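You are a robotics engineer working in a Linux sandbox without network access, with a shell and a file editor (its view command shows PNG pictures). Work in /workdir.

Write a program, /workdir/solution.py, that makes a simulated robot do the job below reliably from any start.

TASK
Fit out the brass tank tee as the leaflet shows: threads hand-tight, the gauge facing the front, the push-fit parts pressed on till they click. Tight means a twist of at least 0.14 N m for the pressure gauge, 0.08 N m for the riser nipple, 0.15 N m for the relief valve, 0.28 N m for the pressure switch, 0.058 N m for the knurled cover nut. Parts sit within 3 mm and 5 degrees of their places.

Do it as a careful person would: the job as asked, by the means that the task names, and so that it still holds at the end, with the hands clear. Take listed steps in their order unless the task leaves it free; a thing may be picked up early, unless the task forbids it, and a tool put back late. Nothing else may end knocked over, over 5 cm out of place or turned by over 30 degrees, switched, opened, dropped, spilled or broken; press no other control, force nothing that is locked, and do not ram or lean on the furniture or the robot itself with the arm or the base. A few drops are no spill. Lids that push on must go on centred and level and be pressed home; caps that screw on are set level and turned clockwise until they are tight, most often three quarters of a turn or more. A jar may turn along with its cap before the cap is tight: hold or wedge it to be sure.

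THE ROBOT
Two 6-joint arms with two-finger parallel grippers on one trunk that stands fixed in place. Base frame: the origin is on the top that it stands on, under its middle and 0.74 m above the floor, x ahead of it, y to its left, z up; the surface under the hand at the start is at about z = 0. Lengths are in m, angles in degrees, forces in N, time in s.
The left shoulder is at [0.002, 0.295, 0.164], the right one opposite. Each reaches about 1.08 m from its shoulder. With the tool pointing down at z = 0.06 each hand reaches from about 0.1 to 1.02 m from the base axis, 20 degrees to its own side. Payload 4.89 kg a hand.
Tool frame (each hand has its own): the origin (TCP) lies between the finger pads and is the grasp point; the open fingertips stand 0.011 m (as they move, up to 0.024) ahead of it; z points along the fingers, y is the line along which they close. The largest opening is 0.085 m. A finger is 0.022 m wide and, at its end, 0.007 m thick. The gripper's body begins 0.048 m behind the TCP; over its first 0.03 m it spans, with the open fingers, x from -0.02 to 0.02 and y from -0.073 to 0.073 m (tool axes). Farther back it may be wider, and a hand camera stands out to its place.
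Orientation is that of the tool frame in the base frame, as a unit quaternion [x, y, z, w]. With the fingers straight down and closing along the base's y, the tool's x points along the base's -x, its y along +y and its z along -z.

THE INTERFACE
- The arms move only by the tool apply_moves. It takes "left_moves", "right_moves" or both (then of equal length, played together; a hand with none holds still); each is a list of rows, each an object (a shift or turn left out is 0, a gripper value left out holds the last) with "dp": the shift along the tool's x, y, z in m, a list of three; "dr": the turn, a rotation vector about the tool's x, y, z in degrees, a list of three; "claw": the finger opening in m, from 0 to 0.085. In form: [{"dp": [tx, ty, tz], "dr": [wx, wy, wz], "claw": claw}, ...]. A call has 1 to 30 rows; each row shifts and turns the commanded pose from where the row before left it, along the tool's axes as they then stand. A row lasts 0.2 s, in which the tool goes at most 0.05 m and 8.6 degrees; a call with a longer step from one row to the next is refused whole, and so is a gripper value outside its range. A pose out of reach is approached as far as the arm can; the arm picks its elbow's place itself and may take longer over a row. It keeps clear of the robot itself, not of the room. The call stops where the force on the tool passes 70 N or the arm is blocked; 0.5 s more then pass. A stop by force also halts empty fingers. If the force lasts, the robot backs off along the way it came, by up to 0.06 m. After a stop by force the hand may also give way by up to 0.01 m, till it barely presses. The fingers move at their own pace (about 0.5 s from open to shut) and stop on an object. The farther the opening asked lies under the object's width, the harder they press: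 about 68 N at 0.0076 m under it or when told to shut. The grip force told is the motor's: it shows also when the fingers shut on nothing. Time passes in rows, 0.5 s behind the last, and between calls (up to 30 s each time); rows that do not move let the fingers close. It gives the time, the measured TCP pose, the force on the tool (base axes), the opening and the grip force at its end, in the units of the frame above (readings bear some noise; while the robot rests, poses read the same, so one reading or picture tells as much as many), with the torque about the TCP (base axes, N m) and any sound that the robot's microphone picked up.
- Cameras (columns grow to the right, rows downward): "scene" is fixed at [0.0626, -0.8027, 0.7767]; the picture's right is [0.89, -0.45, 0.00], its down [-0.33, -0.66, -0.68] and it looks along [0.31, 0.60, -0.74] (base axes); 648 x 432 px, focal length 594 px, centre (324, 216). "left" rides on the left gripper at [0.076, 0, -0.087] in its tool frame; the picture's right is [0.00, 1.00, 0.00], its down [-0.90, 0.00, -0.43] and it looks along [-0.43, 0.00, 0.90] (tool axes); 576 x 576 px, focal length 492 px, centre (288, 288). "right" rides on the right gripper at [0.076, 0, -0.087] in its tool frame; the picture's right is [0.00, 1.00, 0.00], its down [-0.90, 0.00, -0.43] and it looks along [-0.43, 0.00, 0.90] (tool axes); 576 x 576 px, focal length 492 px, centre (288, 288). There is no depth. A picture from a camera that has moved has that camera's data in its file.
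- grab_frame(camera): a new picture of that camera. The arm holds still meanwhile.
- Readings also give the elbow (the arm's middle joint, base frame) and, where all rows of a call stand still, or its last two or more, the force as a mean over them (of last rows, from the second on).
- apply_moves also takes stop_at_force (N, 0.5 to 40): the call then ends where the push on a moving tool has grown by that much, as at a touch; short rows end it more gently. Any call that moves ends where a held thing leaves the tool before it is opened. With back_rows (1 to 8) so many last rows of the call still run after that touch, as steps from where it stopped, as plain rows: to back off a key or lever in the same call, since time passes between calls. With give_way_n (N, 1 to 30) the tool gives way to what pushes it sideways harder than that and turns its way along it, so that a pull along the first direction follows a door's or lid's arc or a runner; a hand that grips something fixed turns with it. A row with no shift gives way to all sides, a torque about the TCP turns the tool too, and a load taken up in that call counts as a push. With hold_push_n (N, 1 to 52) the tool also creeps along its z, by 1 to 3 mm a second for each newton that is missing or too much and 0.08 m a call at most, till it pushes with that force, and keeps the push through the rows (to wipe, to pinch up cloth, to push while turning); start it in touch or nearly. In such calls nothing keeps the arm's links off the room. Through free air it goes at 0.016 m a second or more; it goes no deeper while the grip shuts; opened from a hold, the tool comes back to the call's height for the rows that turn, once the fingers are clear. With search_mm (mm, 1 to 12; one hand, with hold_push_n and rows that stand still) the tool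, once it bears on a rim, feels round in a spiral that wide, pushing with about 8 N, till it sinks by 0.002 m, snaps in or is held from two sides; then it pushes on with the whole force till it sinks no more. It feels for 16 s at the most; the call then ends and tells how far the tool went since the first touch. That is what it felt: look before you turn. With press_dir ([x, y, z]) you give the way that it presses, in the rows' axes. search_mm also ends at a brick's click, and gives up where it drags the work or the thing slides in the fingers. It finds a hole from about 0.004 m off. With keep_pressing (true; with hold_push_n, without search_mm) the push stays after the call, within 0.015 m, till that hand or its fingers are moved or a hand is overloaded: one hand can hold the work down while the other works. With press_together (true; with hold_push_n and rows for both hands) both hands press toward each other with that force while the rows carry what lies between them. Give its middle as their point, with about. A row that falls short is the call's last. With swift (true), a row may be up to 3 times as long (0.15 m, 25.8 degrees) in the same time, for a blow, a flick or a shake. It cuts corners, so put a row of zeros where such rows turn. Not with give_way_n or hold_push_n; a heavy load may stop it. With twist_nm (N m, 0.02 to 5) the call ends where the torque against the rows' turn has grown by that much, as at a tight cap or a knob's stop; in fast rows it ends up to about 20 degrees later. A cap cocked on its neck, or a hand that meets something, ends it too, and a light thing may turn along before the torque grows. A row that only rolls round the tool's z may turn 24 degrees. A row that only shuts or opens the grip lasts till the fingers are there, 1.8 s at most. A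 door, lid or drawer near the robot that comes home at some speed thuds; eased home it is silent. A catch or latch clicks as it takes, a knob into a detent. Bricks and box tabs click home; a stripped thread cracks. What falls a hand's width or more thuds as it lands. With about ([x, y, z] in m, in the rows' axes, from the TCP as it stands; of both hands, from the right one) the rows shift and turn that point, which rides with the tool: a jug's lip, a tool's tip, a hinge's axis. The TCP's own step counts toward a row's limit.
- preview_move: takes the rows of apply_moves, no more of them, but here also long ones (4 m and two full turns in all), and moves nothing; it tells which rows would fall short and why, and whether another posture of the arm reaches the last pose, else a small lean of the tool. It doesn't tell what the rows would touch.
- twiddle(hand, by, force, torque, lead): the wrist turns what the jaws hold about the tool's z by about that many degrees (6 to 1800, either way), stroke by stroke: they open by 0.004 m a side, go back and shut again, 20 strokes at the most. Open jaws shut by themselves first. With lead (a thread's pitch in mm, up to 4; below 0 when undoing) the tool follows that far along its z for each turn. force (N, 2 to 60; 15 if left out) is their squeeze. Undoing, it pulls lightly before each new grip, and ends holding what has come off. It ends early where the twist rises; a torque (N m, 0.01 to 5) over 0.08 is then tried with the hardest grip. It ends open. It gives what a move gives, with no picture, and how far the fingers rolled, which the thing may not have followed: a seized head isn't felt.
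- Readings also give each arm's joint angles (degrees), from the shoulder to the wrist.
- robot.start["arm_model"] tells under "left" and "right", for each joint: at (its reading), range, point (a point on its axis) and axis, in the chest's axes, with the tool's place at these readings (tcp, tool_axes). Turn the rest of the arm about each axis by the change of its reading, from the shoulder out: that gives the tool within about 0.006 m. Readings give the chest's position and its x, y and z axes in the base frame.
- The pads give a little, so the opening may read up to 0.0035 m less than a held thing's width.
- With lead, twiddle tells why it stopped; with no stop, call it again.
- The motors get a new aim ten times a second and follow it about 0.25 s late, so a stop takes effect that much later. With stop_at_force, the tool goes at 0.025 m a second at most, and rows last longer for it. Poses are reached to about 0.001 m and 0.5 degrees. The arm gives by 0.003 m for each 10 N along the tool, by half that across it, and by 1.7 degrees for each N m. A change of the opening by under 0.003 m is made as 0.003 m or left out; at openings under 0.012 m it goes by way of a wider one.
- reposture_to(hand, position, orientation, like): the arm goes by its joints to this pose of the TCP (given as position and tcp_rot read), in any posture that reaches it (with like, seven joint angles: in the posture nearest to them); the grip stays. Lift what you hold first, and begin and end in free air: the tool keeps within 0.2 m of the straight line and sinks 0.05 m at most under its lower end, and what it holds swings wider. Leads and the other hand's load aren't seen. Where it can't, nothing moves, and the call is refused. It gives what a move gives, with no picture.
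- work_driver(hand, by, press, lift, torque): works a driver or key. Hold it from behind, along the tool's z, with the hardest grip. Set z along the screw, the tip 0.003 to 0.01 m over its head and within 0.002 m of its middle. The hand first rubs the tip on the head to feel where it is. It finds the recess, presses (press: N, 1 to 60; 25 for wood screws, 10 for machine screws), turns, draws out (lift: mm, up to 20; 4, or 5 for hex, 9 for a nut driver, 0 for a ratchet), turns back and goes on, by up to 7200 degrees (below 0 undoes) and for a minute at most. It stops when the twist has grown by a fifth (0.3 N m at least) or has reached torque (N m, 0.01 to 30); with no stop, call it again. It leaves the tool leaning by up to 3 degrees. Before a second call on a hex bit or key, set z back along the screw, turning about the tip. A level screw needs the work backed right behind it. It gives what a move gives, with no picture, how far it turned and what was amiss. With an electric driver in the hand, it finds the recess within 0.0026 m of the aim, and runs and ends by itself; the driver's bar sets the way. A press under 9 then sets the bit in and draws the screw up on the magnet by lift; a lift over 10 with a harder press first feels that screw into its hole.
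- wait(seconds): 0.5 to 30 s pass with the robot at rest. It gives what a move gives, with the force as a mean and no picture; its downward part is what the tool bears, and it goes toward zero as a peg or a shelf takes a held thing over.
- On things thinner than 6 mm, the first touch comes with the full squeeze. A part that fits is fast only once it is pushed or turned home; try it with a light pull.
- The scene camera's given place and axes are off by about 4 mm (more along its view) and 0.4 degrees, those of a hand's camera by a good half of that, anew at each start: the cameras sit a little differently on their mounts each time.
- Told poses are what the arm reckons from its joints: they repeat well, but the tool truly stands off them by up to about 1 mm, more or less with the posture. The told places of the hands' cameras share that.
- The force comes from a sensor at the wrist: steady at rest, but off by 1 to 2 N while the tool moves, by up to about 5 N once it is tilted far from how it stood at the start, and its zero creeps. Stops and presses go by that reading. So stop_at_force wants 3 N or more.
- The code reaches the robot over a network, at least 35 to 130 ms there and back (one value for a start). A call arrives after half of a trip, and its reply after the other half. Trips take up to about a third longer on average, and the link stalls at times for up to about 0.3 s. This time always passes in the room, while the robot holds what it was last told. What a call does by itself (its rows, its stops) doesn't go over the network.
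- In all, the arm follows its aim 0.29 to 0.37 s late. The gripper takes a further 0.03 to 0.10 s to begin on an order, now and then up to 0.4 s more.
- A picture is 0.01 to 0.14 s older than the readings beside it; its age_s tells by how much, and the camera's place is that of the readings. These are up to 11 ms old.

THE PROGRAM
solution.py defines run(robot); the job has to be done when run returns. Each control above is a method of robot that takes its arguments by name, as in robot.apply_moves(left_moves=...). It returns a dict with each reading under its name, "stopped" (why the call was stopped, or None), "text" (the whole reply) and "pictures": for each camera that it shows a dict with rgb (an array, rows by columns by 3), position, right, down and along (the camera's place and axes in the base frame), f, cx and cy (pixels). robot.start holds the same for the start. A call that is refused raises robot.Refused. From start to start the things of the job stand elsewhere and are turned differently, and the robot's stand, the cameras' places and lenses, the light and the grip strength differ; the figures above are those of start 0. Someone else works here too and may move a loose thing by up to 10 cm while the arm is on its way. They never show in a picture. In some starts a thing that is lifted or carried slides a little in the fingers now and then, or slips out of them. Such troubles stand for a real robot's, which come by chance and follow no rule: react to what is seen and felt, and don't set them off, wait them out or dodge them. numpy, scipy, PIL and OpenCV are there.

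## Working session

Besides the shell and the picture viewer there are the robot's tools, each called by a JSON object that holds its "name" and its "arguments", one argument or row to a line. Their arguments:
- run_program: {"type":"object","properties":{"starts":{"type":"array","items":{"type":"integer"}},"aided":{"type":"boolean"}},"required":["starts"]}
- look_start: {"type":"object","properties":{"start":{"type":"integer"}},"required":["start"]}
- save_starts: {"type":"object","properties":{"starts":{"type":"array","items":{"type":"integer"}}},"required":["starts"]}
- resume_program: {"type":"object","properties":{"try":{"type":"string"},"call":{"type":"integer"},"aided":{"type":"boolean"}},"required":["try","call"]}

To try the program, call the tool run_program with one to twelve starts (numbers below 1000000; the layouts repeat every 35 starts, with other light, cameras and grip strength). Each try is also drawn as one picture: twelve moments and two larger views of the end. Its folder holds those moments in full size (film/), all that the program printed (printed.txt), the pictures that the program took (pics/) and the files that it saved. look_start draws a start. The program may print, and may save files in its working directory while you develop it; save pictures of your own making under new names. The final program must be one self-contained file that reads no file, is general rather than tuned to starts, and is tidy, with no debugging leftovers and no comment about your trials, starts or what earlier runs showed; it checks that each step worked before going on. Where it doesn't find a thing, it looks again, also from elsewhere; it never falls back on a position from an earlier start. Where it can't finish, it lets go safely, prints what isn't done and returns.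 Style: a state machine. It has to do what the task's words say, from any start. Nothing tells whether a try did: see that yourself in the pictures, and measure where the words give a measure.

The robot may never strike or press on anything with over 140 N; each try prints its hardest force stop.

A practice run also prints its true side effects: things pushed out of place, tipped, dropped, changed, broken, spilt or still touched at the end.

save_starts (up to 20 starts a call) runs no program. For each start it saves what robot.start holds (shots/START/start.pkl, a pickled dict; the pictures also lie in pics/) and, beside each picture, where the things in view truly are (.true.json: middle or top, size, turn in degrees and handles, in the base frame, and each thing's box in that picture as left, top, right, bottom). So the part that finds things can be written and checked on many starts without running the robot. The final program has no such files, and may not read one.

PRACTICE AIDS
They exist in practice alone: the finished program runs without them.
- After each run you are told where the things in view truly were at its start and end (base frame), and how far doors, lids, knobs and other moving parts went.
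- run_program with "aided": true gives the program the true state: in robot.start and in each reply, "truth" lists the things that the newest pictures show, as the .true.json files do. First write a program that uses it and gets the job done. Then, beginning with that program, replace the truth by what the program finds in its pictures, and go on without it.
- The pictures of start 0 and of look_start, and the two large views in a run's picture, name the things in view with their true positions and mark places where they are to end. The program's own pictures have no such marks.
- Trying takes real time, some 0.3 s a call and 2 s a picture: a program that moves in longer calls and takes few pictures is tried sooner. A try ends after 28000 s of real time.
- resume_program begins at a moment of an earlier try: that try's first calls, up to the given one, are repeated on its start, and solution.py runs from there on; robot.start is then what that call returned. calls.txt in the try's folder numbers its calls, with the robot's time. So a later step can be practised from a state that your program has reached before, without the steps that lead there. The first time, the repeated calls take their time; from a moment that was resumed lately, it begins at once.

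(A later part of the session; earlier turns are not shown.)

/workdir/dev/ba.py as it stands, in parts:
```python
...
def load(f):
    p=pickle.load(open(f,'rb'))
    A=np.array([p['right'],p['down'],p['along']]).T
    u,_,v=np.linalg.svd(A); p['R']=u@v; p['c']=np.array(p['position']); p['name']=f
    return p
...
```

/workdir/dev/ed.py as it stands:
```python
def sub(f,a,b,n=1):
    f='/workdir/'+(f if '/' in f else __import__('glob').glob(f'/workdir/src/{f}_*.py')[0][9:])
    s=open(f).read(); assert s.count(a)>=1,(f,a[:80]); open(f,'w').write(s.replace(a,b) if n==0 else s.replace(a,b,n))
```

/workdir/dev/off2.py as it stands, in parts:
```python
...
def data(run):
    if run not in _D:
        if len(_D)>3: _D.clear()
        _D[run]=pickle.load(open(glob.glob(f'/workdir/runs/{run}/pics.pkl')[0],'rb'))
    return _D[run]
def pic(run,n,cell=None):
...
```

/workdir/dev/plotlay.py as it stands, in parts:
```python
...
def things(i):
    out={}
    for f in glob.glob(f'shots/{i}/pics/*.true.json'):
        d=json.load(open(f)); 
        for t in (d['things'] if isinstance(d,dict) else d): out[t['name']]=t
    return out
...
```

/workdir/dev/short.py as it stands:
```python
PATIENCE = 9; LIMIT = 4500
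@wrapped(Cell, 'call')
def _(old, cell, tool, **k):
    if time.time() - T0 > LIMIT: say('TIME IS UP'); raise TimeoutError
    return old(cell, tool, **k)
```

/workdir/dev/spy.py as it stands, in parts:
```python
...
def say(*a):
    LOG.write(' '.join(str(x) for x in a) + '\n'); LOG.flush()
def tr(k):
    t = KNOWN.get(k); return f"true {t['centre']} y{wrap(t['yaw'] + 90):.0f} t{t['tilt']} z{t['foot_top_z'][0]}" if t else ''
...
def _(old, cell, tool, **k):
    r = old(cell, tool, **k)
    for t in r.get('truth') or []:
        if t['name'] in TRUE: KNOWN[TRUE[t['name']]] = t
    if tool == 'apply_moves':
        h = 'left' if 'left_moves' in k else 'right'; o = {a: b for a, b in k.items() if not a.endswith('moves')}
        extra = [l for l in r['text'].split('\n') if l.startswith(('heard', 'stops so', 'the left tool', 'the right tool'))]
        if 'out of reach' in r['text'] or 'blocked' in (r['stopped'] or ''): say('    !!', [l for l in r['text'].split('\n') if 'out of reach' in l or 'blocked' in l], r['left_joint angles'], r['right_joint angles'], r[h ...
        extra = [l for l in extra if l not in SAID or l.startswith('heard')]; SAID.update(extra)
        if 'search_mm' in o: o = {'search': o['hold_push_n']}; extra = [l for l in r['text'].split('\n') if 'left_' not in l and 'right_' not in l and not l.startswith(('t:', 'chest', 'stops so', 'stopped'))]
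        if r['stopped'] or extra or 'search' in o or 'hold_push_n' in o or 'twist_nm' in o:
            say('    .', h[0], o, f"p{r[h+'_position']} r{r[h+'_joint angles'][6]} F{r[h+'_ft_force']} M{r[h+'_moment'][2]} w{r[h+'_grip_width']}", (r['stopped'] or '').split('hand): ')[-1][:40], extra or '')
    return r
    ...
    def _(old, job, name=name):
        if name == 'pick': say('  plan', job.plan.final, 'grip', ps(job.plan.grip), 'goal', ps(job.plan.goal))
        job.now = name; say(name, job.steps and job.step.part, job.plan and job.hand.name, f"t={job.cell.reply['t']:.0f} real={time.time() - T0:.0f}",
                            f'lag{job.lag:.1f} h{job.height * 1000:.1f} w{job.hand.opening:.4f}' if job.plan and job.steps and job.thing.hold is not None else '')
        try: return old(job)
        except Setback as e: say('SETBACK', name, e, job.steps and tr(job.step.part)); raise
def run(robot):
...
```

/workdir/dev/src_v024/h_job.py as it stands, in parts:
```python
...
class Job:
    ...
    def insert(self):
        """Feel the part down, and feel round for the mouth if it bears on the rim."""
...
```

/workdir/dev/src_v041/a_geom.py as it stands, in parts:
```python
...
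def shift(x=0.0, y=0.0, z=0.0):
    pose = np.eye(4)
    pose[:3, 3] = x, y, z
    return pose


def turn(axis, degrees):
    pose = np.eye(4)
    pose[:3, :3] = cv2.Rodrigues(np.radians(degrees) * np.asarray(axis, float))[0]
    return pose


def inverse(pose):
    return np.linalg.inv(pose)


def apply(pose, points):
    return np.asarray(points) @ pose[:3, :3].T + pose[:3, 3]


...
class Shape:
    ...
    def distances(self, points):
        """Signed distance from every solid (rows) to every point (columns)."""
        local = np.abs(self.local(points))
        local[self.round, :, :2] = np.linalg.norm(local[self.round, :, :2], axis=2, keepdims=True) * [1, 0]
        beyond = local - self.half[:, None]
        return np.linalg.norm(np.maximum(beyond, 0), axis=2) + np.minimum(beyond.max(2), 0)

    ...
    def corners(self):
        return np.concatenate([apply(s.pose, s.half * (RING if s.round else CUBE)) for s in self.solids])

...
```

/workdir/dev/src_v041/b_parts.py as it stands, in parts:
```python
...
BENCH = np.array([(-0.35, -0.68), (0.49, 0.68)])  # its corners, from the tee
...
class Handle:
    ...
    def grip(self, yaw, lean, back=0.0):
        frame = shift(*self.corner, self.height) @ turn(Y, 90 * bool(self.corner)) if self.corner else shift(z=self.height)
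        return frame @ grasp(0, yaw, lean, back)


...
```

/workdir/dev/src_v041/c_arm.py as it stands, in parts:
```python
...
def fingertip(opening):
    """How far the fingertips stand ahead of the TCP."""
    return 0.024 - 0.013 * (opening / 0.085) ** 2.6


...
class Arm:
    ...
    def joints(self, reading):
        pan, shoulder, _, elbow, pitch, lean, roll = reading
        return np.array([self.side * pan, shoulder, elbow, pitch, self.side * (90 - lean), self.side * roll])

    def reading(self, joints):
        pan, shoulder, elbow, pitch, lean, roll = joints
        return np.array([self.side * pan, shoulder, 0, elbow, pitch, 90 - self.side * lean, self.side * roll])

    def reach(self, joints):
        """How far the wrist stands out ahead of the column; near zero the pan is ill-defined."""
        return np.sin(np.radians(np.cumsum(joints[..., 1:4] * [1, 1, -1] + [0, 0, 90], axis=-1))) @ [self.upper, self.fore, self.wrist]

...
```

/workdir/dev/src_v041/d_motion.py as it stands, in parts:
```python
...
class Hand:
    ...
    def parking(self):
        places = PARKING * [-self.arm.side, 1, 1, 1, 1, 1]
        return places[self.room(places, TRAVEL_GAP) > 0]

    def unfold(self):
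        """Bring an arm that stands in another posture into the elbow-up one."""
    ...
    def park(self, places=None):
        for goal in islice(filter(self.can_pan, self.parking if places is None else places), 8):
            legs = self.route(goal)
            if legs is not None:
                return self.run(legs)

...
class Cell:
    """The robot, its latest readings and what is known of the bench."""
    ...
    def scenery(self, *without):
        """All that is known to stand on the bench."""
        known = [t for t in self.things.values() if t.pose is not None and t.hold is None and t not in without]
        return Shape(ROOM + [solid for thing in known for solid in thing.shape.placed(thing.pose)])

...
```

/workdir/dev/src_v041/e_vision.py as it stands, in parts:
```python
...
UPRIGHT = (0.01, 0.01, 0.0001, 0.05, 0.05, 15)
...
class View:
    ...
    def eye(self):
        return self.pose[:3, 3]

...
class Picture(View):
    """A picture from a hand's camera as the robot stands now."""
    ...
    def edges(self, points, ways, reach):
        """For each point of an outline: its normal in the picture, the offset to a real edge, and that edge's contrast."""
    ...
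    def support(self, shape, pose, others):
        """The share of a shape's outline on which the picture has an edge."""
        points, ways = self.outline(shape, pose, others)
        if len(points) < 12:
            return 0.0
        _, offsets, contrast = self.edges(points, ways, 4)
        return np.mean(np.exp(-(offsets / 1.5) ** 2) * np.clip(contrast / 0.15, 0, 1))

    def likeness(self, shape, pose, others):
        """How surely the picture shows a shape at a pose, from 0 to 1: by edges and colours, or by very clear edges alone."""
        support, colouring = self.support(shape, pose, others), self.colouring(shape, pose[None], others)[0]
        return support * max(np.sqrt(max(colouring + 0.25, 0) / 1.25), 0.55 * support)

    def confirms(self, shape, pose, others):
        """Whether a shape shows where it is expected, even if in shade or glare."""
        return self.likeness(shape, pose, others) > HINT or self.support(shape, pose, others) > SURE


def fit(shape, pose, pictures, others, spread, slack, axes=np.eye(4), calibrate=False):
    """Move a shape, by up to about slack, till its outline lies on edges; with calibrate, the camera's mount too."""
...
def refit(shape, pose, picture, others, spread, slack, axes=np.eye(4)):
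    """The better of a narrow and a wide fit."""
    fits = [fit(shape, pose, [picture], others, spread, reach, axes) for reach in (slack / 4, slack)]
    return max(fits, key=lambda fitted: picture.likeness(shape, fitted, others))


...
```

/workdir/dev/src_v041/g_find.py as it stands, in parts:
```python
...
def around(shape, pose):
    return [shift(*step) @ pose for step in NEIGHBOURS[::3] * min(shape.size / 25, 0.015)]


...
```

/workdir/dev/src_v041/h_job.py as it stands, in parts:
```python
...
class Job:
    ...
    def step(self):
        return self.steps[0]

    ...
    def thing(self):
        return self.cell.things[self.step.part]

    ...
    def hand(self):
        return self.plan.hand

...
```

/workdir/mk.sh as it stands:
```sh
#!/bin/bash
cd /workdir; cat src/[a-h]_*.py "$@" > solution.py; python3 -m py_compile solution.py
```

```bash
cd /workdir/dev; cat > t9.py <<'E'
import pickle,numpy as np
np.set_printoptions(precision=1,suppress=True)
R=pickle.load(open('carries0.res','rb'))+pickle.load(open('carries1.res','rb')); print(len(R),np.mean([r['t'] for r in R]))
f=lambda i:f"{i['e']} dt{i['dt']:.0f} L{i['L']:.2f} s{i['s']:.2f}"
bad=lambda i,part:abs(i['e'][2])>2 or abs(i['dt'])>3.5 or abs(i['e'][0])>(2 if part not in ('valve','relief','gauge') else 8)
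for part in 'gauge nipple relief switch cover nut valve pipe cap'.split():
    E=[r for r in R if r['part']==part]
    print(part,len(E),'first good s',np.percentile([r['first']['s'] for r in E if not bad(r['first'],part)],(0,10,50)).round(2)*100,'L',np.percentile([r['first']['L'] for r in E if not bad(r['first'],part)],(0,10,50)).round(2)*100,'bad s',[round(r['first']['s'],2) for r in E if bad(r['first'],part)])
    for r in E:
        sc=lambda i:i['L']+0.5*i['s']
        key,b=max(r['more'].items(),key=lambda kv:sc(kv[1])-0.002*abs(kv[0][1])); new=b if sc(b)-0.002*abs(key[1])>sc(r['first'])+0.1 else r['first']
        if bad(r['old'],part) or bad(new,part): print('   ',r['run'],r['n'],'| old',f(r['old']),'| new',f(new),key if new is b else '')
E
python3 t9.py
```

```text
216 4.207054884345443
gauge 27 first good s [50. 52. 55.] L [14. 15. 17.] bad s [np.float64(0.48), np.float64(0.42)]
    035_start39 32 | old [-0.   2.5  0.4] dt-0 L0.16 s0.55 | new [-8.2  2.2  3.9] dt-34 L0.35 s0.58 (0, 30)
    035_start40 36 | old [0.4 2.3 0.2] dt-0 L0.17 s0.56 | new [-1.2  2.   3.1] dt-1 L0.24 s0.66 (-0.004, 0)
    035_start68 26 | old [-0.3  1.8  0.3] dt-0 L0.15 s0.52 | new [ 7.5  2.1 -3.2] dt-31 L0.30 s0.63 (0.008, -30)
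    039_start64 22 | old [-0.4  3.3 -0.2] dt-0 L0.16 s0.53 | new [0.9 2.9 3. ] dt-16 L0.28 s0.62 (0, -15)
    040_start38 33 | old [1.7 2.  0.8] dt-0 L0.19 s0.59 | new [-2.7  1.7  4.1] dt-16 L0.34 s0.59 (-0.004, 15)
    040_start75 39 | old [ 0.8  2.5 -0.4] dt-0 L0.14 s0.50 | new [-0.9  2.1  3.1] dt-1 L0.23 s0.65 (-0.004, 0)
    041_start73 25 | old [-1.9  2.2  7.5] dt-0 L0.13 s0.48 | new [ 4.2  2.5 -4.2] dt-15 L0.28 s0.62 (0.017, -15)
    041_start90 25 | old [-0.7  2.3  0. ] dt-0 L0.15 s0.52 | new [-5.2  2.   4.2] dt-15 L0.34 s0.57 (-0.004, 15)
    027_start180 57 | old [-2.2  2.6  3.5] dt-1 L0.25 s0.67 | new [3.7 2.6 4.3] dt-30 L0.35 s0.63 (0.012, -30)
    030_start180 28 | old [-0.5  3.1  0.3] dt-0 L0.17 s0.55 | new [-2.2  2.8  3.6] dt-0 L0.23 s0.65 (-0.004, 0)
    030_start39 25 | old [0.1 2.6 0.4] dt-0 L0.16 s0.55 | new [-8.2  2.3  4.1] dt-35 L0.37 s0.59 (-0.004, 30)
    030_start48 101 | old [ 0.2 -1.8  0.3] dt1 L0.40 s0.56 | new [ 5.6 -2.2 -4.8] dt-14 L0.46 s0.60 (0.017, -15)
    035_start39 31 | old [0.6 2.5 0. ] dt-0 L0.16 s0.54 | new [ 9.   3.  -0.9] dt-31 L0.34 s0.62 (0.004, -30)
    039_start57 34 | old [-0.7  1.9  0.5] dt-0 L0.17 s0.55 | new [-8.4  1.6  5. ] dt-36 L0.34 s0.65 (-0.004, 30)
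    041_start44 22 | old [-0.5  2.4  0.1] dt-0 L0.16 s0.54 | new [-2.3  2.2  3.6] dt-1 L0.23 s0.65 (-0.004, 0)
    041_start65 32 | old [0.1 1.9 0.2] dt-0 L0.18 s0.57 | new [-3.8  1.7  3.7] dt-14 L0.36 s0.60 (-0.004, 15)
nipple 25 first good s [70. 75. 81.] L [52. 62. 71.] bad s [np.float64(0.82), np.float64(0.71)]
    030_start108 26 | old [-2.1 -0.3  0.8] dt-0 L0.76 s0.82 | new [-2.1 -0.3  0.8] dt-0 L0.76 s0.82 
relief 30 first good s [53. 67. 72.] L [32. 43. 52.] bad s [np.float64(0.5)]
switch 26 first good s [57. 58. 61.] L [32. 37. 43.] bad s [np.float64(0.45), np.float64(0.25), np.float64(0.36), np.float64(0.36), np.float64(0.43), np.float64(0.57), np.float64(0.39), np.float64(0.32), np.float64(0.56), np.float64(0.35)]
    038_start45 129 | old [-1.  -0.1  0. ] dt6 L0.32 s0.43 | new [-1.  -0.1  0. ] dt6 L0.32 s0.43 
    039_start57 46 | old [ 2.1 -0.5  0.1] dt-0 L0.39 s0.57 | new [ 2.1 -0.5  0.1] dt-0 L0.39 s0.57 
    040_start62 35 | old [ 2.1 -0.6  0.2] dt-0 L0.36 s0.56 | new [ 2.1 -0.6  0.2] dt-0 L0.36 s0.56 
cover 20 first good s [66. 78. 84.] L [24. 38. 78.] bad s [np.float64(0.33), np.float64(0.38), np.float64(0.37)]
nut 19 first good s [51. 62. 66.] L [14. 44. 55.] bad s [np.float64(0.39), np.float64(0.44), np.float64(0.42), np.float64(0.38)]
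    041_start214 59 | old [-0.9 -0.4 -3.1] dt-0 L0.27 s0.39 | new [-0.3 -0.6  0. ] dt-0 L0.56 s0.68 (-0.004, 0)
    040_start62 43 | old [0.2 0.4 0.4] dt-0 L0.55 s0.77 | new [-1.   0.4  2.2] dt-1 L0.60 s0.88 (0, 0)
    040_start75 59 | old [-0.5  0.2  0.6] dt0 L0.63 s0.92 | new [-1.4  0.2  2.1] dt0 L0.59 s0.91 (-0.004, 15)
    041_start214 60 | old [-0.9 -0.3 -3.2] dt-0 L0.28 s0.42 | new [-0.1 -0.5 -0.2] dt-0 L0.53 s0.66 (-0.004, 0)
valve 42 first good s [63. 67. 72.] L [41. 45. 58.] bad s [np.float64(0.44), np.float64(0.34), np.float64(0.4)]
    041_start214 93 | old [-2.2 -0.1  8.2] dt31 L0.17 s0.34 | new [  9.6  -0.  -11.6] dt1 L0.45 s0.48 (0.017, -30)
pipe 14 first good s [65. 72. 83.] L [32. 38. 46.] bad s []
cap 13 first good s [59. 61. 67.] L [48. 50. 56.] bad s []
```

```bash
cd /workdir/dev; cat > e1.py <<'E'
from ed import sub
sub('h','''        picture, others = Picture(hand), self.cell.scenery()
        spin = [0, 0, 0, 0, 0, 8 * (shape.sided and self.plan.final)]
        fits = [refit(shape, shift(z=-sunk) @ self.held, picture, others, np.add(spread, spin), slack, hand.measured)
                for sunk, spread, slack in ((0, GRIPPED, 0.003), (0, SLID, 0.008), (0.007, SLID, 0.008))]
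        pose = fits[np.argmax([picture.likeness(shape, pose, others) + 0.08 * (pose is fits[0]) for pose in fits])]
        if self.plan.final and not picture.confirms(shape, pose, others):
''','''        picture, others = Picture(hand), self.cell.scenery()
        pose = fit_in_hand(shape, thing.hold, picture, others, 8 * (shape.sided and self.plan.final))
        if self.plan.final and not picture.confirms(shape, pose, others):
''')
sub('h','''# How far a part may sit off its planned place in the tool frame, when gripped and once it has slid.
GRIPPED = (0.002, 0.0003, 0.0007, 0.1, 0.1, 0.1)
SLID = (0.005, 0.0003, 0.006, 0.5, 8, 0.3)
''','')
sub('e','''MOUNTING =''','''GRIPPED = (0.002, 0.0003, 0.0007, 0.1, 0.1, 0.1)
SLID = (0.005, 0.0003, 0.006, 0.5, 8, 0.3)
MOUNTING =''')
sub('e','''def spun(shape''','''def fit_in_hand(shape, hold, picture, others, spin):
    """The pose of a held part: as it was gripped, a little slid, or, if neither shows, slid far or swung between the pads."""
    tool = picture.hand.measured

    def attempt(sunk, swing, spread, slack, handicap):
        start = tool @ shift(z=sunk) @ turn(Y, swing) @ hold
        pose = refit(shape, start, picture, others, np.add(spread, spin * np.eye(6)[5]), slack, tool)
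        return picture.likeness(shape, pose, others) - handicap, picture.support(shape, pose, others), pose

    fits = [attempt(0, 0, GRIPPED, 0.003, 0), attempt(0, 0, SLID, 0.008, 0.08), attempt(0.007, 0, SLID, 0.008, 0.08)]
    if max(fits, key=itemgetter(0))[1] < 0.46:
        fits += [attempt(sunk, swing, SLID, 0.006, 0.1 + 0.003 * abs(swing))
                 for sunk, swing in product((-0.004, 0.003, 0.01, 0.016), range(-30, 31, 15))]
    return max(fits, key=itemgetter(0))[2]


def spun(shape''')
sub('a','from itertools import chain, islice, product\n','from itertools import chain, islice, product\nfrom operator import itemgetter\n')
sub('d','for joints in self.parking[:20]:','for joints in islice(filter(self.can_pan, self.parking), 30):')
sub('f','''    return wide.min() > 0.001 and (shut[apart] > 0).all()
''','''    knuckles = shape.distances(apply(shift(z=-0.002) @ grip, knuckle_line(handle.width))).min()
    return wide.min() > 0.001 and (shut[apart] > 0).all() and knuckles > 0.006
''')
sub('f','and meet nothing over or under the handle as they shut."""','and meet it nowhere but at the handle as they shut."""')
sub('c','''class Arm:''','''def knuckle_line(opening):
    """Points along the inner links of the fingers, which close in ahead of the pads on what reaches deep between them."""
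    link = np.linspace((0, 0.0132, -0.077), (0, opening / 2 + 0.0075, fingertip(opening) - 0.0445), 12)
    return np.concatenate([link * [1, side, 1] + x * X for side in (-1, 1) for x in (-0.014, 0, 0.014)])


class Arm:''')
E
python3 e1.py; cat > t8.py <<'E'
from off2 import *
out=pickle.load(open('carries.pkl','rb'))
for run,n,part,e0,dt,sup in out:
    if int(run[:3])<27 or (abs(e0[2])<2.5 and abs(dt)<3): continue
    cell,P=pic(run,n); t=cell.things[part]; shape=t.shape; O=cell.scenery(); k=P.meta['known'][part]
    mid=(shape.corners.min(0)+shape.corners.max(0))/2; T=time.time()
    pose=fit_in_hand(shape,t.hold,P,O,8*shape.sided)
    print(run,n,part,e0.round(1),round(dt),'->',((np.array(k['centre'])-apply(pose,mid))@P.tool[:3,:3]*1000).round(1),round(k['tilt']-np.degrees(np.arccos(np.clip(pose[2,2],-1,1)))),f'L{P.likeness(shape,pose,O):.2f} s{P.support(shape,pose,O):.2f} {time.time()-T:.1f}s')
for run,n in (('041_start44',23),('041_start90',26)):
    cell,P=pic(run,n); t=cell.things['gauge']; O=cell.scenery(t)
    for p in [refit(t.shape,t.pose,P,O,UPRIGHT,.006)]+[fit(t.shape, s, [P], O, UPRIGHT, 0.002) for s in around(t.shape,t.pose)]: print(((p-t.pose)[:2,3]*1000).round(1),f'L{P.likeness(t.shape,p,O):.2f} s{P.support(t.shape,p,O):.2f}',end=' | ')
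    print()
E
timeout 500 python3 t8.py; cat t2.py | head -30
```

```text
027_start108 40 switch [-1.4  0.1  3.3] 0 -> [-1.3  0.4 -0.2] -1 L0.35 s0.64 1.4s
027_start48 72 switch [-1.2 -0.7  5.8] 0 -> [ 0.8 -0.3  0.7] -2 L0.51 s0.62 1.2s
030_start108 40 switch [ 0.4 -0.5 18.1] 0 -> [ 0.5 -0.2 -1. ] 0 L0.37 s0.46 7.1s
030_start39 37 switch [ 0.6 -0.   5. ] 1 -> [-0.3  0.1  0.9] -2 L0.49 s0.65 1.1s
030_start48 101 gauge [-0. -2.  8.] 1 -> [ 0.2 -1.8  0.3] 1 L0.40 s0.55 0.9s
030_start48 113 switch [ 1.4 -0.1  6.1] 1 -> [1.1 0.3 1.5] -2 L0.48 s0.62 1.1s
035_start40 56 nut [0.8 0.4 2.6] 1 -> [-1.7  0.6  1.5] 1 L0.65 s0.89 0.5s
038_start45 129 switch [-1.  -0.  -0.1] 6 -> [-1.  -0.1  0. ] 6 L0.32 s0.43 7.0s
038_start45 185 pipe [-1.  -0.7  1.5] 3 -> [ 0.7 -1.2  0.9] 3 L0.57 s0.65 0.5s
039_start52 44 cover [-1.2 -0.1  7.3] 0 -> [ 0.4  0.1 -1. ] 0 L0.83 s0.90 0.8s
039_start52 52 valve [ 0.7 -0.6  1.8] 4 -> [ 0.3 -1.1 -0.4] 0 L0.43 s0.68 1.4s
040_start38 45 switch [-1.9 -0.2  6.1] 7 -> [-0.7 -0.4  0.2] 1 L0.58 s0.72 0.9s
041_start214 55 cover [-0.9  0.1 11.4] 1 -> [ 0.3  0.1 -0.8] 0 L0.74 s0.84 0.7s
041_start214 59 nut [-0.8 -0.5 -3.1] 0 -> [-0.2 -0.6 -0.2] 0 L0.56 s0.68 2.0s
041_start214 60 nut [-0.6 -0.2 -3.2] 0 -> [-0.1 -0.5 -0.3] 0 L0.53 s0.66 2.0s
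041_start214 93 valve [-2.4 -0.   8.4] 31 -> [  8.2   0.1 -10.2] 2 L0.46 s0.49 8.4s
041_start63 35 relief [-0.2 -1.1  3. ] 0 -> [-0.7 -1.3 -0.8] 0 L0.55 s0.69 0.9s
041_start73 25 gauge [-1.1  2.1  7.7] 0 -> [-1.9  2.2  7.5] 0 L0.13 s0.48 0.9s
041_start73 37 switch [ 0.2 -0.3  4.7] 0 -> [-0.6 -0.2  0.2] 0 L0.51 s0.66 1.1s
041_start73 41 cover [1.2 0.8 5.4] 0 -> [-0.1  0.7 -0.9] 0 L0.78 s0.85 0.7s
041_start73 53 valve [-0.3 -0.7  5.8] 2 -> [-0.3 -0.5  0.1] 0 L0.68 s0.78 1.3s
041_start90 48 nut [ 2.5 -0.1  5.2] 1 -> [ 0.1  0.2 -0.5] 0 L0.67 s0.73 0.4s
[0.3 0.6] L0.24 s0.66 | [0.3 0.6] L0.24 s0.67 | [ 0.2 -2.4] L0.21 s0.61 | [0.2 4.7] L0.25 s0.67 | [-3.6  0.6] L0.07 s0.36 | [-3.6 -4. ] L0.05 s0.29 | [-3.   3.4] L0.09 s0.40 | [3.9 0.4] L0.11 s0.40 | [ 3.3 -3.1] L0.18 s0.39 | [3.9 4.2] L0.15 s0.41 | 
[0.5 0.6] L0.25 s0.67 | [0.5 0.6] L0.25 s0.67 | [ 0.4 -2.1] L0.21 s0.61 | [0.4 4. ] L0.26 s0.69 | [-3.   0.6] L0.07 s0.35 | [-4.3 -4.8] L0.04 s0.27 | [-3.4  4.3] L0.06 s0.32 | [3.7 0.6] L0.11 s0.40 | [ 3.6 -3.5] L0.15 s0.35 | [3.7 3.4] L0.12 s0.38 | 
from off2 import *
cell,P=pic('024_start72',68)
for s in STEPS:
    t=cell.things[s.part]; keep=t.pose; out=[]
    for r in t.shape.rests:
        t.pose=shift(.45,.33,-.0052 if s.part=="gauge" and r[2,0]>.9 else -.0008)@turn(Z,40)@r; n=0; t0=time.time()
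        while n<4 and t.pose[2,2]<.97:
            pl=next(moving_plans(cell,s),None); n+=1
            if not pl: n=9; break
            t.pose=pl.goal
        out.append(f"{r[2,:3].round(1).tolist()}:{n}".replace(' ','').replace('.0','').replace('0.','.')+(f'({time.time()-t0:.0f}s)' if time.time()-t0>3 else ''))
    print(s.part,*out); t.pose=keep
```

```bash
cd /workdir/dev; cat > e1.py <<'E'
from ed import sub
sub('g','''        pose = max(pose, *fits, key=lambda fitted: picture.likeness(shape, fitted, others) + 0.5 * picture.support(shape, fitted, others))
''','''        pose = max(pose, *fits, key=lambda fitted: picture.likeness(shape, fitted, others) + 0.5 * picture.support(shape, fitted, others)
                   - 15 * np.linalg.norm(apply(fitted - thing.pose, shape.middle)))
''')
sub('f','''    worth = np.minimum(space, 0.14) - 0.1 * np.linalg.norm(spots - thing.pose[:3, 3], axis=1)
''','''    inland = np.abs(apply(inverse(cell.things['tee'].pose), spots)[:, None, :2] - BENCH).min((1, 2))
    worth = np.minimum(space, 0.14) + 0.3 * np.minimum(inland, 0.27) - 0.1 * np.linalg.norm(spots - thing.pose[:3, 3], axis=1)
''')
sub('f','the roomiest and nearest first.','first those that are roomy, near and far from its edges.')
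E
python3 e1.py; timeout 500 python3 t2.py; python3 - <<'E'
import pickle,glob,sys
sys.path.insert(0,'/workdir/dev')
from off2 import *
for k in range(35):
    s=pickle.load(open(f'/workdir/shots/{k}/start.pkl','rb')); c=Cell(types.SimpleNamespace(start=s))
    for h in c.hands:
        if not(h.arm.reach(h.joints) > 0.06 and h.joints[2] > 3 and abs(h.joints[4]) < 88): print(k,h.name,h.reading('joint angles'),[p[[0,1,3,5]].astype(int).tolist() for p in islice(filter(h.can_pan,h.parking),5)])
E
```

```text
gauge [0,0,1]:0 [1,0,0]:1 [-1,-0,0]:1 [-0,-.9,.4]:1 [-0,.9,.4]:1 [-.5,.7,.4]:1 [-.5,-.7,.4]:1 [-0,-.9,-.4]:2 [-0,.9,-.4]:2 [-0,.6,-.8]:2 [-0,-.6,-.8]:2 [-0,-.1,-1]:2 [-.5,.7,-.5]:2 [-.5,-.7,-.5]:2 [-.5,.3,-.8]:2 [-.5,-.3,-.8]:2
nipple [0,0,1]:0 [-.4,.9,0]:1 [-0,-0,-1]:2
relief [0,0,1]:0 [.1,1,-0]:1 [.1,-1,-0]:1 [-.4,.9,-0]:1 [-.4,-.9,-0]:1 [-.8,-.6,-0]:2 [-.8,.6,-0]:2 [-1,.1,-0]:1 [1,0,0]:1 [.9,-.4,-.3]:2 [.9,.4,-.3]:2 [-0,0,-1]:2
switch [0,0,1]:0 [.9,0,-.3]:2 [-.9,0,-.3]:2 [.7,0,.7]:1 [-.7,0,.7]:1 [0,.5,.9]:1 [0,-.5,.9]:1 [0,-.8,-.6]:2 [0,.8,-.6]:2 [-0,0,-1]:9(5s)
cover [0,0,1]:0 [-1,-0,0]:2 [1,0,0]:2 [0,0,-1]:2 [0,1,0]:1 [0,-1,0]:1
nut [0,0,1]:0 [-.6,-.8,0]:1 [0,0,-1]:2 [-.3,-.7,-.6]:2
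valve [0,0,1]:0 [-.2,-1,0]:1 [-.2,1,0]:1 [-.6,.8,0]:1 [-.6,-.8,0]:1 [-.9,.4,0]:1 [-.9,-.4,0]:1 [.9,0,-.5]:2 [.9,0,.5]:1 [1,0,0]:1 [.6,-.5,-.6]:2 [.6,.5,-.6]:2 [.6,-.5,.6]:1 [.6,.5,.6]:1 [0,0,-1]:2
pipe [0,0,1]:0 [-.4,-.9,0]:1 [-0,0,-1]:2
cap [0,0,1]:0 [-0,0,-1]:2 [-.1,-1,0]:1 [-.8,-.3,-.6]:4
3 right [154.1, -77.1, 0.0, 94.4, 17.3, 90.0, 154.1] [[-20, -20, 85, 0], [-5, -20, 85, 0], [15, -20, 85, 0], [35, -20, 85, 0], [-20, -40, 85, 0]]
```

```bash
cd /workdir/dev; python3 - <<'E'
from off2 import *
seen=set()
for f in sorted(glob.glob('/workdir/runs/*/pics.pkl')):
    run=f.split('/')[-2]; k=run.split('start')[1]
    if k in seen: continue
    seen.add(k); c=Cell(types.SimpleNamespace(start=data(run)['start']))
    for h in c.hands:
        if not(h.arm.reach(h.joints) > 0.06 and h.joints[2] > 3 and abs(h.joints[4]) < 88): print(k,h.name,h.reading('joint angles'))
print(len(seen))
E
cat > exp1.py <<'E'

def run(robot):
    cell = Cell(robot); old = cell.call
    def call(tool, **k):
        try: r = old(tool, **k)
        except Setback as e: print(k.get('like'), str(e)[:150]); raise
        if tool == 'reposture_to' or r['stopped']: print(tool, r['t'], r['stopped'], r['right_joint angles'])
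        return r
    cell.call = call
    for hand in cell.hands:
        hand.grip(0.085); hand.unfold(); hand.park()
E
cd ..; ./mk.sh dev/exp1.py
```

```text
65 right [163.7, -89.2, 0.0, 100.9, 11.6, 89.9, 163.7]
73 right [155.3, -85.6, 0.0, 100.2, 14.6, 90.1, 155.5]
32
```

{"name": "run_program", "arguments": {
  "starts": [65,3],
  "aided": true
}}

```text
start 65: the program ran to its end; ended at 18 s after 9 calls; force stops 0; side effects: none; picture: runs/043_start65/film.png
truly, at the start (base frame, m): switch cover middle [0.229, -0.571, 0.026], turned -97.0 degrees; pressure gauge middle [0.216, 0.19, 0.067], turned -90.0 degrees; relief valve middle [0.373, 0.19, 0.067], turned -90.0 degrees; riser nipple middle [0.296, 0.19, 0.057], turned -90.0 degrees; pressure switch middle [0.246, -0.39, 0.064], turned -90.0 degrees; knurled cover nut middle [0.3, -0.468, 0.008], turned -54.0 degrees; push-fit ball valve middle [-0.011, 0.149, 0.019], turned 148.0 degrees; blue pipe stub middle [0.361, -0.39, 0.061], turned -90.0 degrees; push-fit end cap middle [0.394, 0.1, 0.016], turned -9.0 degrees; leaflet middle [0.585, -0.002, 0.133], turned -100.0 degrees
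truly, at the end (base frame, m): switch cover middle [0.229, -0.571, 0.026], turned -97.0 degrees; pressure gauge middle [0.216, 0.19, 0.067], turned -90.0 degrees; pressure switch middle [0.246, -0.39, 0.064], turned -90.0 degrees; knurled cover nut middle [0.3, -0.468, 0.008], turned -54.0 degrees; push-fit ball valve middle [-0.011, 0.149, 0.019], turned 148.0 degrees; blue pipe stub middle [0.361, -0.39, 0.061], turned -90.0 degrees; push-fit end cap middle [0.394, 0.1, 0.016], turned -9.0 degrees
[-20.0, -20.0, 0.0, 105.0, 85.0, 90.0, 0.0] reposture_to was refused: it found no way there; nothing moved
[-5.0, -20.0, 0.0, 105.0, 85.0, 90.0, 0.0] reposture_to was refused: it found no way there; nothing moved
reposture_to 15.6 None [15.0, -19.8, 0.0, 104.8, 84.7, 89.9, 0.1]

start 3: the program ran to its end; ended at 10 s after 4 calls; force stops 0; side effects: none; picture: runs/043_start3/film.png
truly, at the start (base frame, m): switch cover middle [0.364, -0.559, 0.026], turned 104.0 degrees; pressure gauge middle [0.216, 0.19, 0.067], turned -90.0 degrees; relief valve middle [0.373, 0.19, 0.067], turned -90.0 degrees; riser nipple middle [0.296, 0.19, 0.057], turned -90.0 degrees; pressure switch middle [0.246, -0.39, 0.064], turned -90.0 degrees; knurled cover nut middle [0.294, -0.568, 0.008], turned -20.0 degrees; push-fit ball valve middle [0.428, 0.099, 0.019], turned 14.0 degrees; blue pipe stub middle [0.361, -0.39, 0.061], turned -90.0 degrees; push-fit end cap middle [0.274, 0.302, 0.016], turned -54.0 degrees; leaflet middle [0.571, -0.216, 0.133], turned -72.0 degrees
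truly, at the end (base frame, m): switch cover middle [0.364, -0.559, 0.026], turned 104.0 degrees; pressure gauge middle [0.216, 0.19, 0.067], turned -90.0 degrees; relief valve middle [0.373, 0.19, 0.067], turned -90.0 degrees; riser nipple middle [0.296, 0.19, 0.057], turned -90.0 degrees; pressure switch middle [0.246, -0.39, 0.064], turned -90.0 degrees; knurled cover nut middle [0.294, -0.568, 0.008], turned -20.0 degrees; push-fit ball valve middle [0.428, 0.099, 0.019], turned 14.0 degrees; blue pipe stub middle [0.361, -0.39, 0.061], turned -90.0 degrees; push-fit end cap middle [0.274, 0.302, 0.016], turned -54.0 degrees; leaflet middle [0.571, -0.216, 0.133], turned -72.0 degrees
reposture_to 10.4 None [-20.1, -20.0, 0.0, 105.1, 85.0, 90.0, 0.0]
```

```bash
cd /workdir/dev; python3 - <<'E'
from ed import sub
sub('dev/spy.py',"""say('SETBACK', name, e, job.steps and tr(job.step.part)); raise""","""say('SETBACK', name, e, job.plan and f'w{job.hand.opening}', job.steps and tr(job.step.part)); raise""")
sub('dev/spy.py',"""    if tool == 'apply_moves':
""","""    if tool == 'reposture_to': say('    reposture', k['hand'], r['stopped'], r[k['hand'] + '_joint angles'])
    if tool == 'apply_moves':
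""")
E
cd ..; ./mk.sh dev/spy.py dev/short.py; rm -rf runs/02[0-9]_*/pics runs/03[0-9]_*/pics; df -h /workdir | tail -1
```

```text
/dev/vda        252G  3.5G   78G   5% /
```

{"name": "run_program", "arguments": {
  "starts": [350,351,356,357,358,44],
  "aided": true
}}

```text
start 350: the program ran to its end; ended at 1220 s after 519 calls; force stops 0; side effects: none; picture: runs/044_start350/film.png
truly, at the start (base frame, m): switch cover middle [0.445, -0.39, 0.026], turned 22.0 degrees; pressure gauge middle [0.266, 0.09, 0.067], turned -90.0 degrees; relief valve middle [0.423, 0.09, 0.067], turned -90.0 degrees; riser nipple middle [0.346, 0.09, 0.057], turned -90.0 degrees; pressure switch middle [0.296, -0.49, 0.064], turned -90.0 degrees; knurled cover nut middle [0.497, -0.492, 0.008], turned -83.0 degrees; push-fit ball valve middle [0.42, 0.299, 0.019], turned 95.0 degrees; blue pipe stub middle [0.411, -0.49, 0.061], turned -90.0 degrees; push-fit end cap middle [0.136, -0.108, 0.016], turned 101.0 degrees; leaflet middle [0.635, -0.249, 0.133], turned -95.0 degrees
truly, at the end (base frame, m): switch cover middle [0.317, -0.16, 0.218], turned 92.0 degrees; pressure gauge middle [0.317, -0.075, 0.11], turned -90.0 degrees; relief valve middle [0.313, -0.245, 0.109], turned -90.0 degrees; pressure switch middle [0.316, -0.16, 0.208], turned 92.0 degrees; knurled cover nut middle [0.316, -0.16, 0.252], turned -64.0 degrees; push-fit ball valve middle [0.308, -0.325, 0.124], turned -90.0 degrees; blue pipe stub middle [0.316, -0.325, 0.195], turned -42.0 degrees; push-fit end cap middle [0.316, -0.325, 0.241], turned 41.0 degrees; leaflet middle [0.635, -0.249, 0.133], turned -95.0 degrees
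All parts are fitted.

start 351: the program ran to its end; ended at 1235 s after 555 calls; force stops 0; side effects: none; picture: runs/044_start351/film.png
truly, at the start (base frame, m): switch cover middle [0.368, -0.483, 0.026], turned -74.0 degrees; pressure gauge middle [0.267, 0.24, 0.067], turned -90.0 degrees; relief valve middle [0.423, 0.24, 0.067], turned -90.0 degrees; riser nipple middle [0.346, 0.24, 0.057], turned -90.0 degrees; pressure switch middle [0.296, -0.34, 0.064], turned -90.0 degrees; knurled cover nut middle [0.438, -0.264, 0.008], turned -61.0 degrees; push-fit ball valve middle [0.547, 0.217, 0.019], turned -117.0 degrees; blue pipe stub middle [0.411, -0.34, 0.061], turned -90.0 degrees; push-fit end cap middle [0.422, 0.009, 0.016], turned 33.0 degrees; leaflet middle [0.578, -0.143, 0.133], turned -92.0 degrees
truly, at the end (base frame, m): switch cover middle [0.315, -0.01, 0.218], turned 93.0 degrees; relief valve middle [0.313, -0.095, 0.109], turned -90.0 degrees; riser nipple middle [0.316, -0.01, 0.122], turned -134.0 degrees; pressure switch middle [0.316, -0.01, 0.208], turned 94.0 degrees; knurled cover nut middle [0.316, -0.01, 0.252], turned 79.0 degrees; push-fit ball valve middle [0.308, -0.175, 0.124], turned -90.0 degrees; blue pipe stub middle [0.316, -0.175, 0.195], turned -43.0 degrees; push-fit end cap middle [0.316, -0.175, 0.241], turned 31.0 degrees
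end cap: the cap is no longer where it was
All parts are fitted.

start 356: the program ran to its end; ended at 1190 s after 521 calls; force stops 0; side effects: none; picture: runs/044_start356/film.png
truly, at the start (base frame, m): pressure gauge middle [0.266, 0.09, 0.067], turned -90.0 degrees; relief valve middle [0.423, 0.09, 0.067], turned -90.0 degrees; riser nipple middle [0.346, 0.09, 0.057], turned -90.0 degrees; pressure switch middle [0.296, -0.49, 0.064], turned -90.0 degrees; push-fit ball valve middle [0.166, 0.06, 0.019], turned -55.0 degrees; blue pipe stub middle [0.411, -0.49, 0.061], turned -90.0 degrees; push-fit end cap middle [0.343, 0.226, 0.016], turned 112.0 degrees; leaflet middle [0.563, -0.196, 0.133], turned -110.0 degrees
truly, at the end (base frame, m): switch cover middle [0.317, -0.16, 0.218], turned 92.0 degrees; pressure gauge middle [0.317, -0.075, 0.11], turned -90.0 degrees; relief valve middle [0.313, -0.245, 0.109], turned -90.0 degrees; riser nipple middle [0.316, -0.16, 0.122], turned -135.0 degrees; pressure switch middle [0.316, -0.16, 0.208], turned 92.0 degrees; knurled cover nut middle [0.316, -0.16, 0.252], turned -81.0 degrees; push-fit ball valve middle [0.308, -0.325, 0.124], turned -91.0 degrees; blue pipe stub middle [0.316, -0.325, 0.195], turned -46.0 degrees; push-fit end cap middle [0.316, -0.325, 0.241], turned 65.0 degrees; leaflet middle [0.563, -0.196, 0.133], turned -110.0 degrees
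ball valve: it has moved
All parts are fitted.

start 357: the program ran to its end; ended at 1230 s after 520 calls; force stops 0; side effects: none; picture: runs/044_start357/film.png
truly, at the start (base frame, m): switch cover middle [0.41, -0.52, 0.026], turned -149.0 degrees; pressure gauge middle [0.267, 0.24, 0.067], turned -90.0 degrees; relief valve middle [0.423, 0.24, 0.067], turned -90.0 degrees; riser nipple middle [0.346, 0.24, 0.057], turned -90.0 degrees; pressure switch middle [0.296, -0.34, 0.064], turned -90.0 degrees; push-fit ball valve middle [0.543, 0.234, 0.019], turned -96.0 degrees; blue pipe stub middle [0.411, -0.34, 0.061], turned -90.0 degrees; push-fit end cap middle [0.55, 0.16, 0.016], turned -118.0 degrees; leaflet middle [0.602, -0.134, 0.133], turned -84.0 degrees
truly, at the end (base frame, m): switch cover middle [0.317, -0.011, 0.218], turned -88.0 degrees; pressure gauge middle [0.317, 0.075, 0.11], turned -90.0 degrees; relief valve middle [0.313, -0.095, 0.109], turned -89.0 degrees; riser nipple middle [0.316, -0.01, 0.122], turned -135.0 degrees; pressure switch middle [0.316, -0.01, 0.208], turned 93.0 degrees; knurled cover nut middle [0.316, -0.01, 0.252], turned 4.0 degrees; push-fit ball valve middle [0.308, -0.175, 0.124], turned -88.0 degrees; blue pipe stub middle [0.316, -0.175, 0.195], turned -43.0 degrees; push-fit end cap middle [0.316, -0.175, 0.241], turned -114.0 degrees
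All parts are fitted.

start 358: the program ran to its end; ended at 1336 s after 560 calls; force stops 0; side effects: none; picture: runs/044_start358/film.png
truly, at the start (base frame, m): switch cover middle [0.389, -0.226, 0.026], turned 63.0 degrees; pressure gauge middle [0.217, 0.19, 0.067], turned -90.0 degrees; relief valve middle [0.373, 0.19, 0.067], turned -90.0 degrees; riser nipple middle [0.296, 0.19, 0.057], turned -90.0 degrees; pressure switch middle [0.246, -0.39, 0.064], turned -90.0 degrees; knurled cover nut middle [0.237, -0.466, 0.008], turned -122.0 degrees; push-fit ball valve middle [0.435, 0.234, 0.019], turned -90.0 degrees; blue pipe stub middle [0.361, -0.39, 0.061], turned -90.0 degrees; push-fit end cap middle [0.327, 0.309, 0.016], turned 97.0 degrees; leaflet middle [0.569, -0.19, 0.133], turned -85.0 degrees
truly, at the end (base frame, m): switch cover middle [0.389, -0.226, 0.026], turned 63.0 degrees; pressure gauge middle [0.267, 0.025, 0.11], turned -90.0 degrees; relief valve middle [0.373, 0.19, 0.067], turned -90.0 degrees; riser nipple middle [0.296, 0.19, 0.057], turned -96.0 degrees; pressure switch middle [0.246, -0.39, 0.064], turned -90.0 degrees; knurled cover nut middle [0.237, -0.466, 0.008], turned -122.0 degrees; push-fit ball valve middle [0.435, 0.234, 0.019], turned -90.0 degrees; blue pipe stub middle [0.361, -0.39, 0.061], turned -90.0 degrees; push-fit end cap middle [0.327, 0.309, 0.016], turned 97.0 degrees; leaflet middle [0.569, -0.19, 0.133], turned -85.0 degrees
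riser nipple: the nipple slipped out of the fingers
riser nipple: it was not found
riser nipple: it was not found
riser nipple: it was not found
Not done: riser nipple, relief valve, pressure switch, switch cover, knurled cover nut, ball valve, blue pipe, end cap

start 44: the program ran to its end; ended at 1751 s after 653 calls; force stops 0; side effects: none; picture: runs/044_start44/film.png
truly, at the start (base frame, m): switch cover middle [0.489, -0.531, 0.026], turned -117.0 degrees; pressure gauge middle [0.267, 0.19, 0.067], turned -90.0 degrees; relief valve middle [0.423, 0.19, 0.067], turned -90.0 degrees; riser nipple middle [0.346, 0.19, 0.057], turned -90.0 degrees; pressure switch middle [0.296, -0.39, 0.064], turned -90.0 degrees; push-fit ball valve middle [0.394, 0.105, 0.019], turned -162.0 degrees; blue pipe stub middle [0.411, -0.39, 0.061], turned -90.0 degrees; push-fit end cap middle [0.093, 0.015, 0.016], turned 22.0 degrees; leaflet middle [0.572, -0.094, 0.133], turned -94.0 degrees
truly, at the end (base frame, m): switch cover middle [0.316, -0.059, 0.218], turned 83.0 degrees; pressure gauge middle [0.317, 0.025, 0.11], turned -90.0 degrees; relief valve middle [0.314, -0.146, 0.109], turned -66.0 degrees; pressure switch middle [0.316, -0.06, 0.208], turned 84.0 degrees; knurled cover nut middle [0.316, -0.06, 0.252], turned -102.0 degrees; push-fit ball valve middle [0.308, -0.227, 0.124], turned -77.0 degrees; blue pipe stub middle [0.316, -0.225, 0.195], turned -44.0 degrees; push-fit end cap middle [0.316, -0.225, 0.241], turned 110.0 degrees
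pressure switch: the switch slipped out of the fingers
pressure switch: the left arm did not get there: out of reach
pressure switch: it has moved
All parts are fitted.
```

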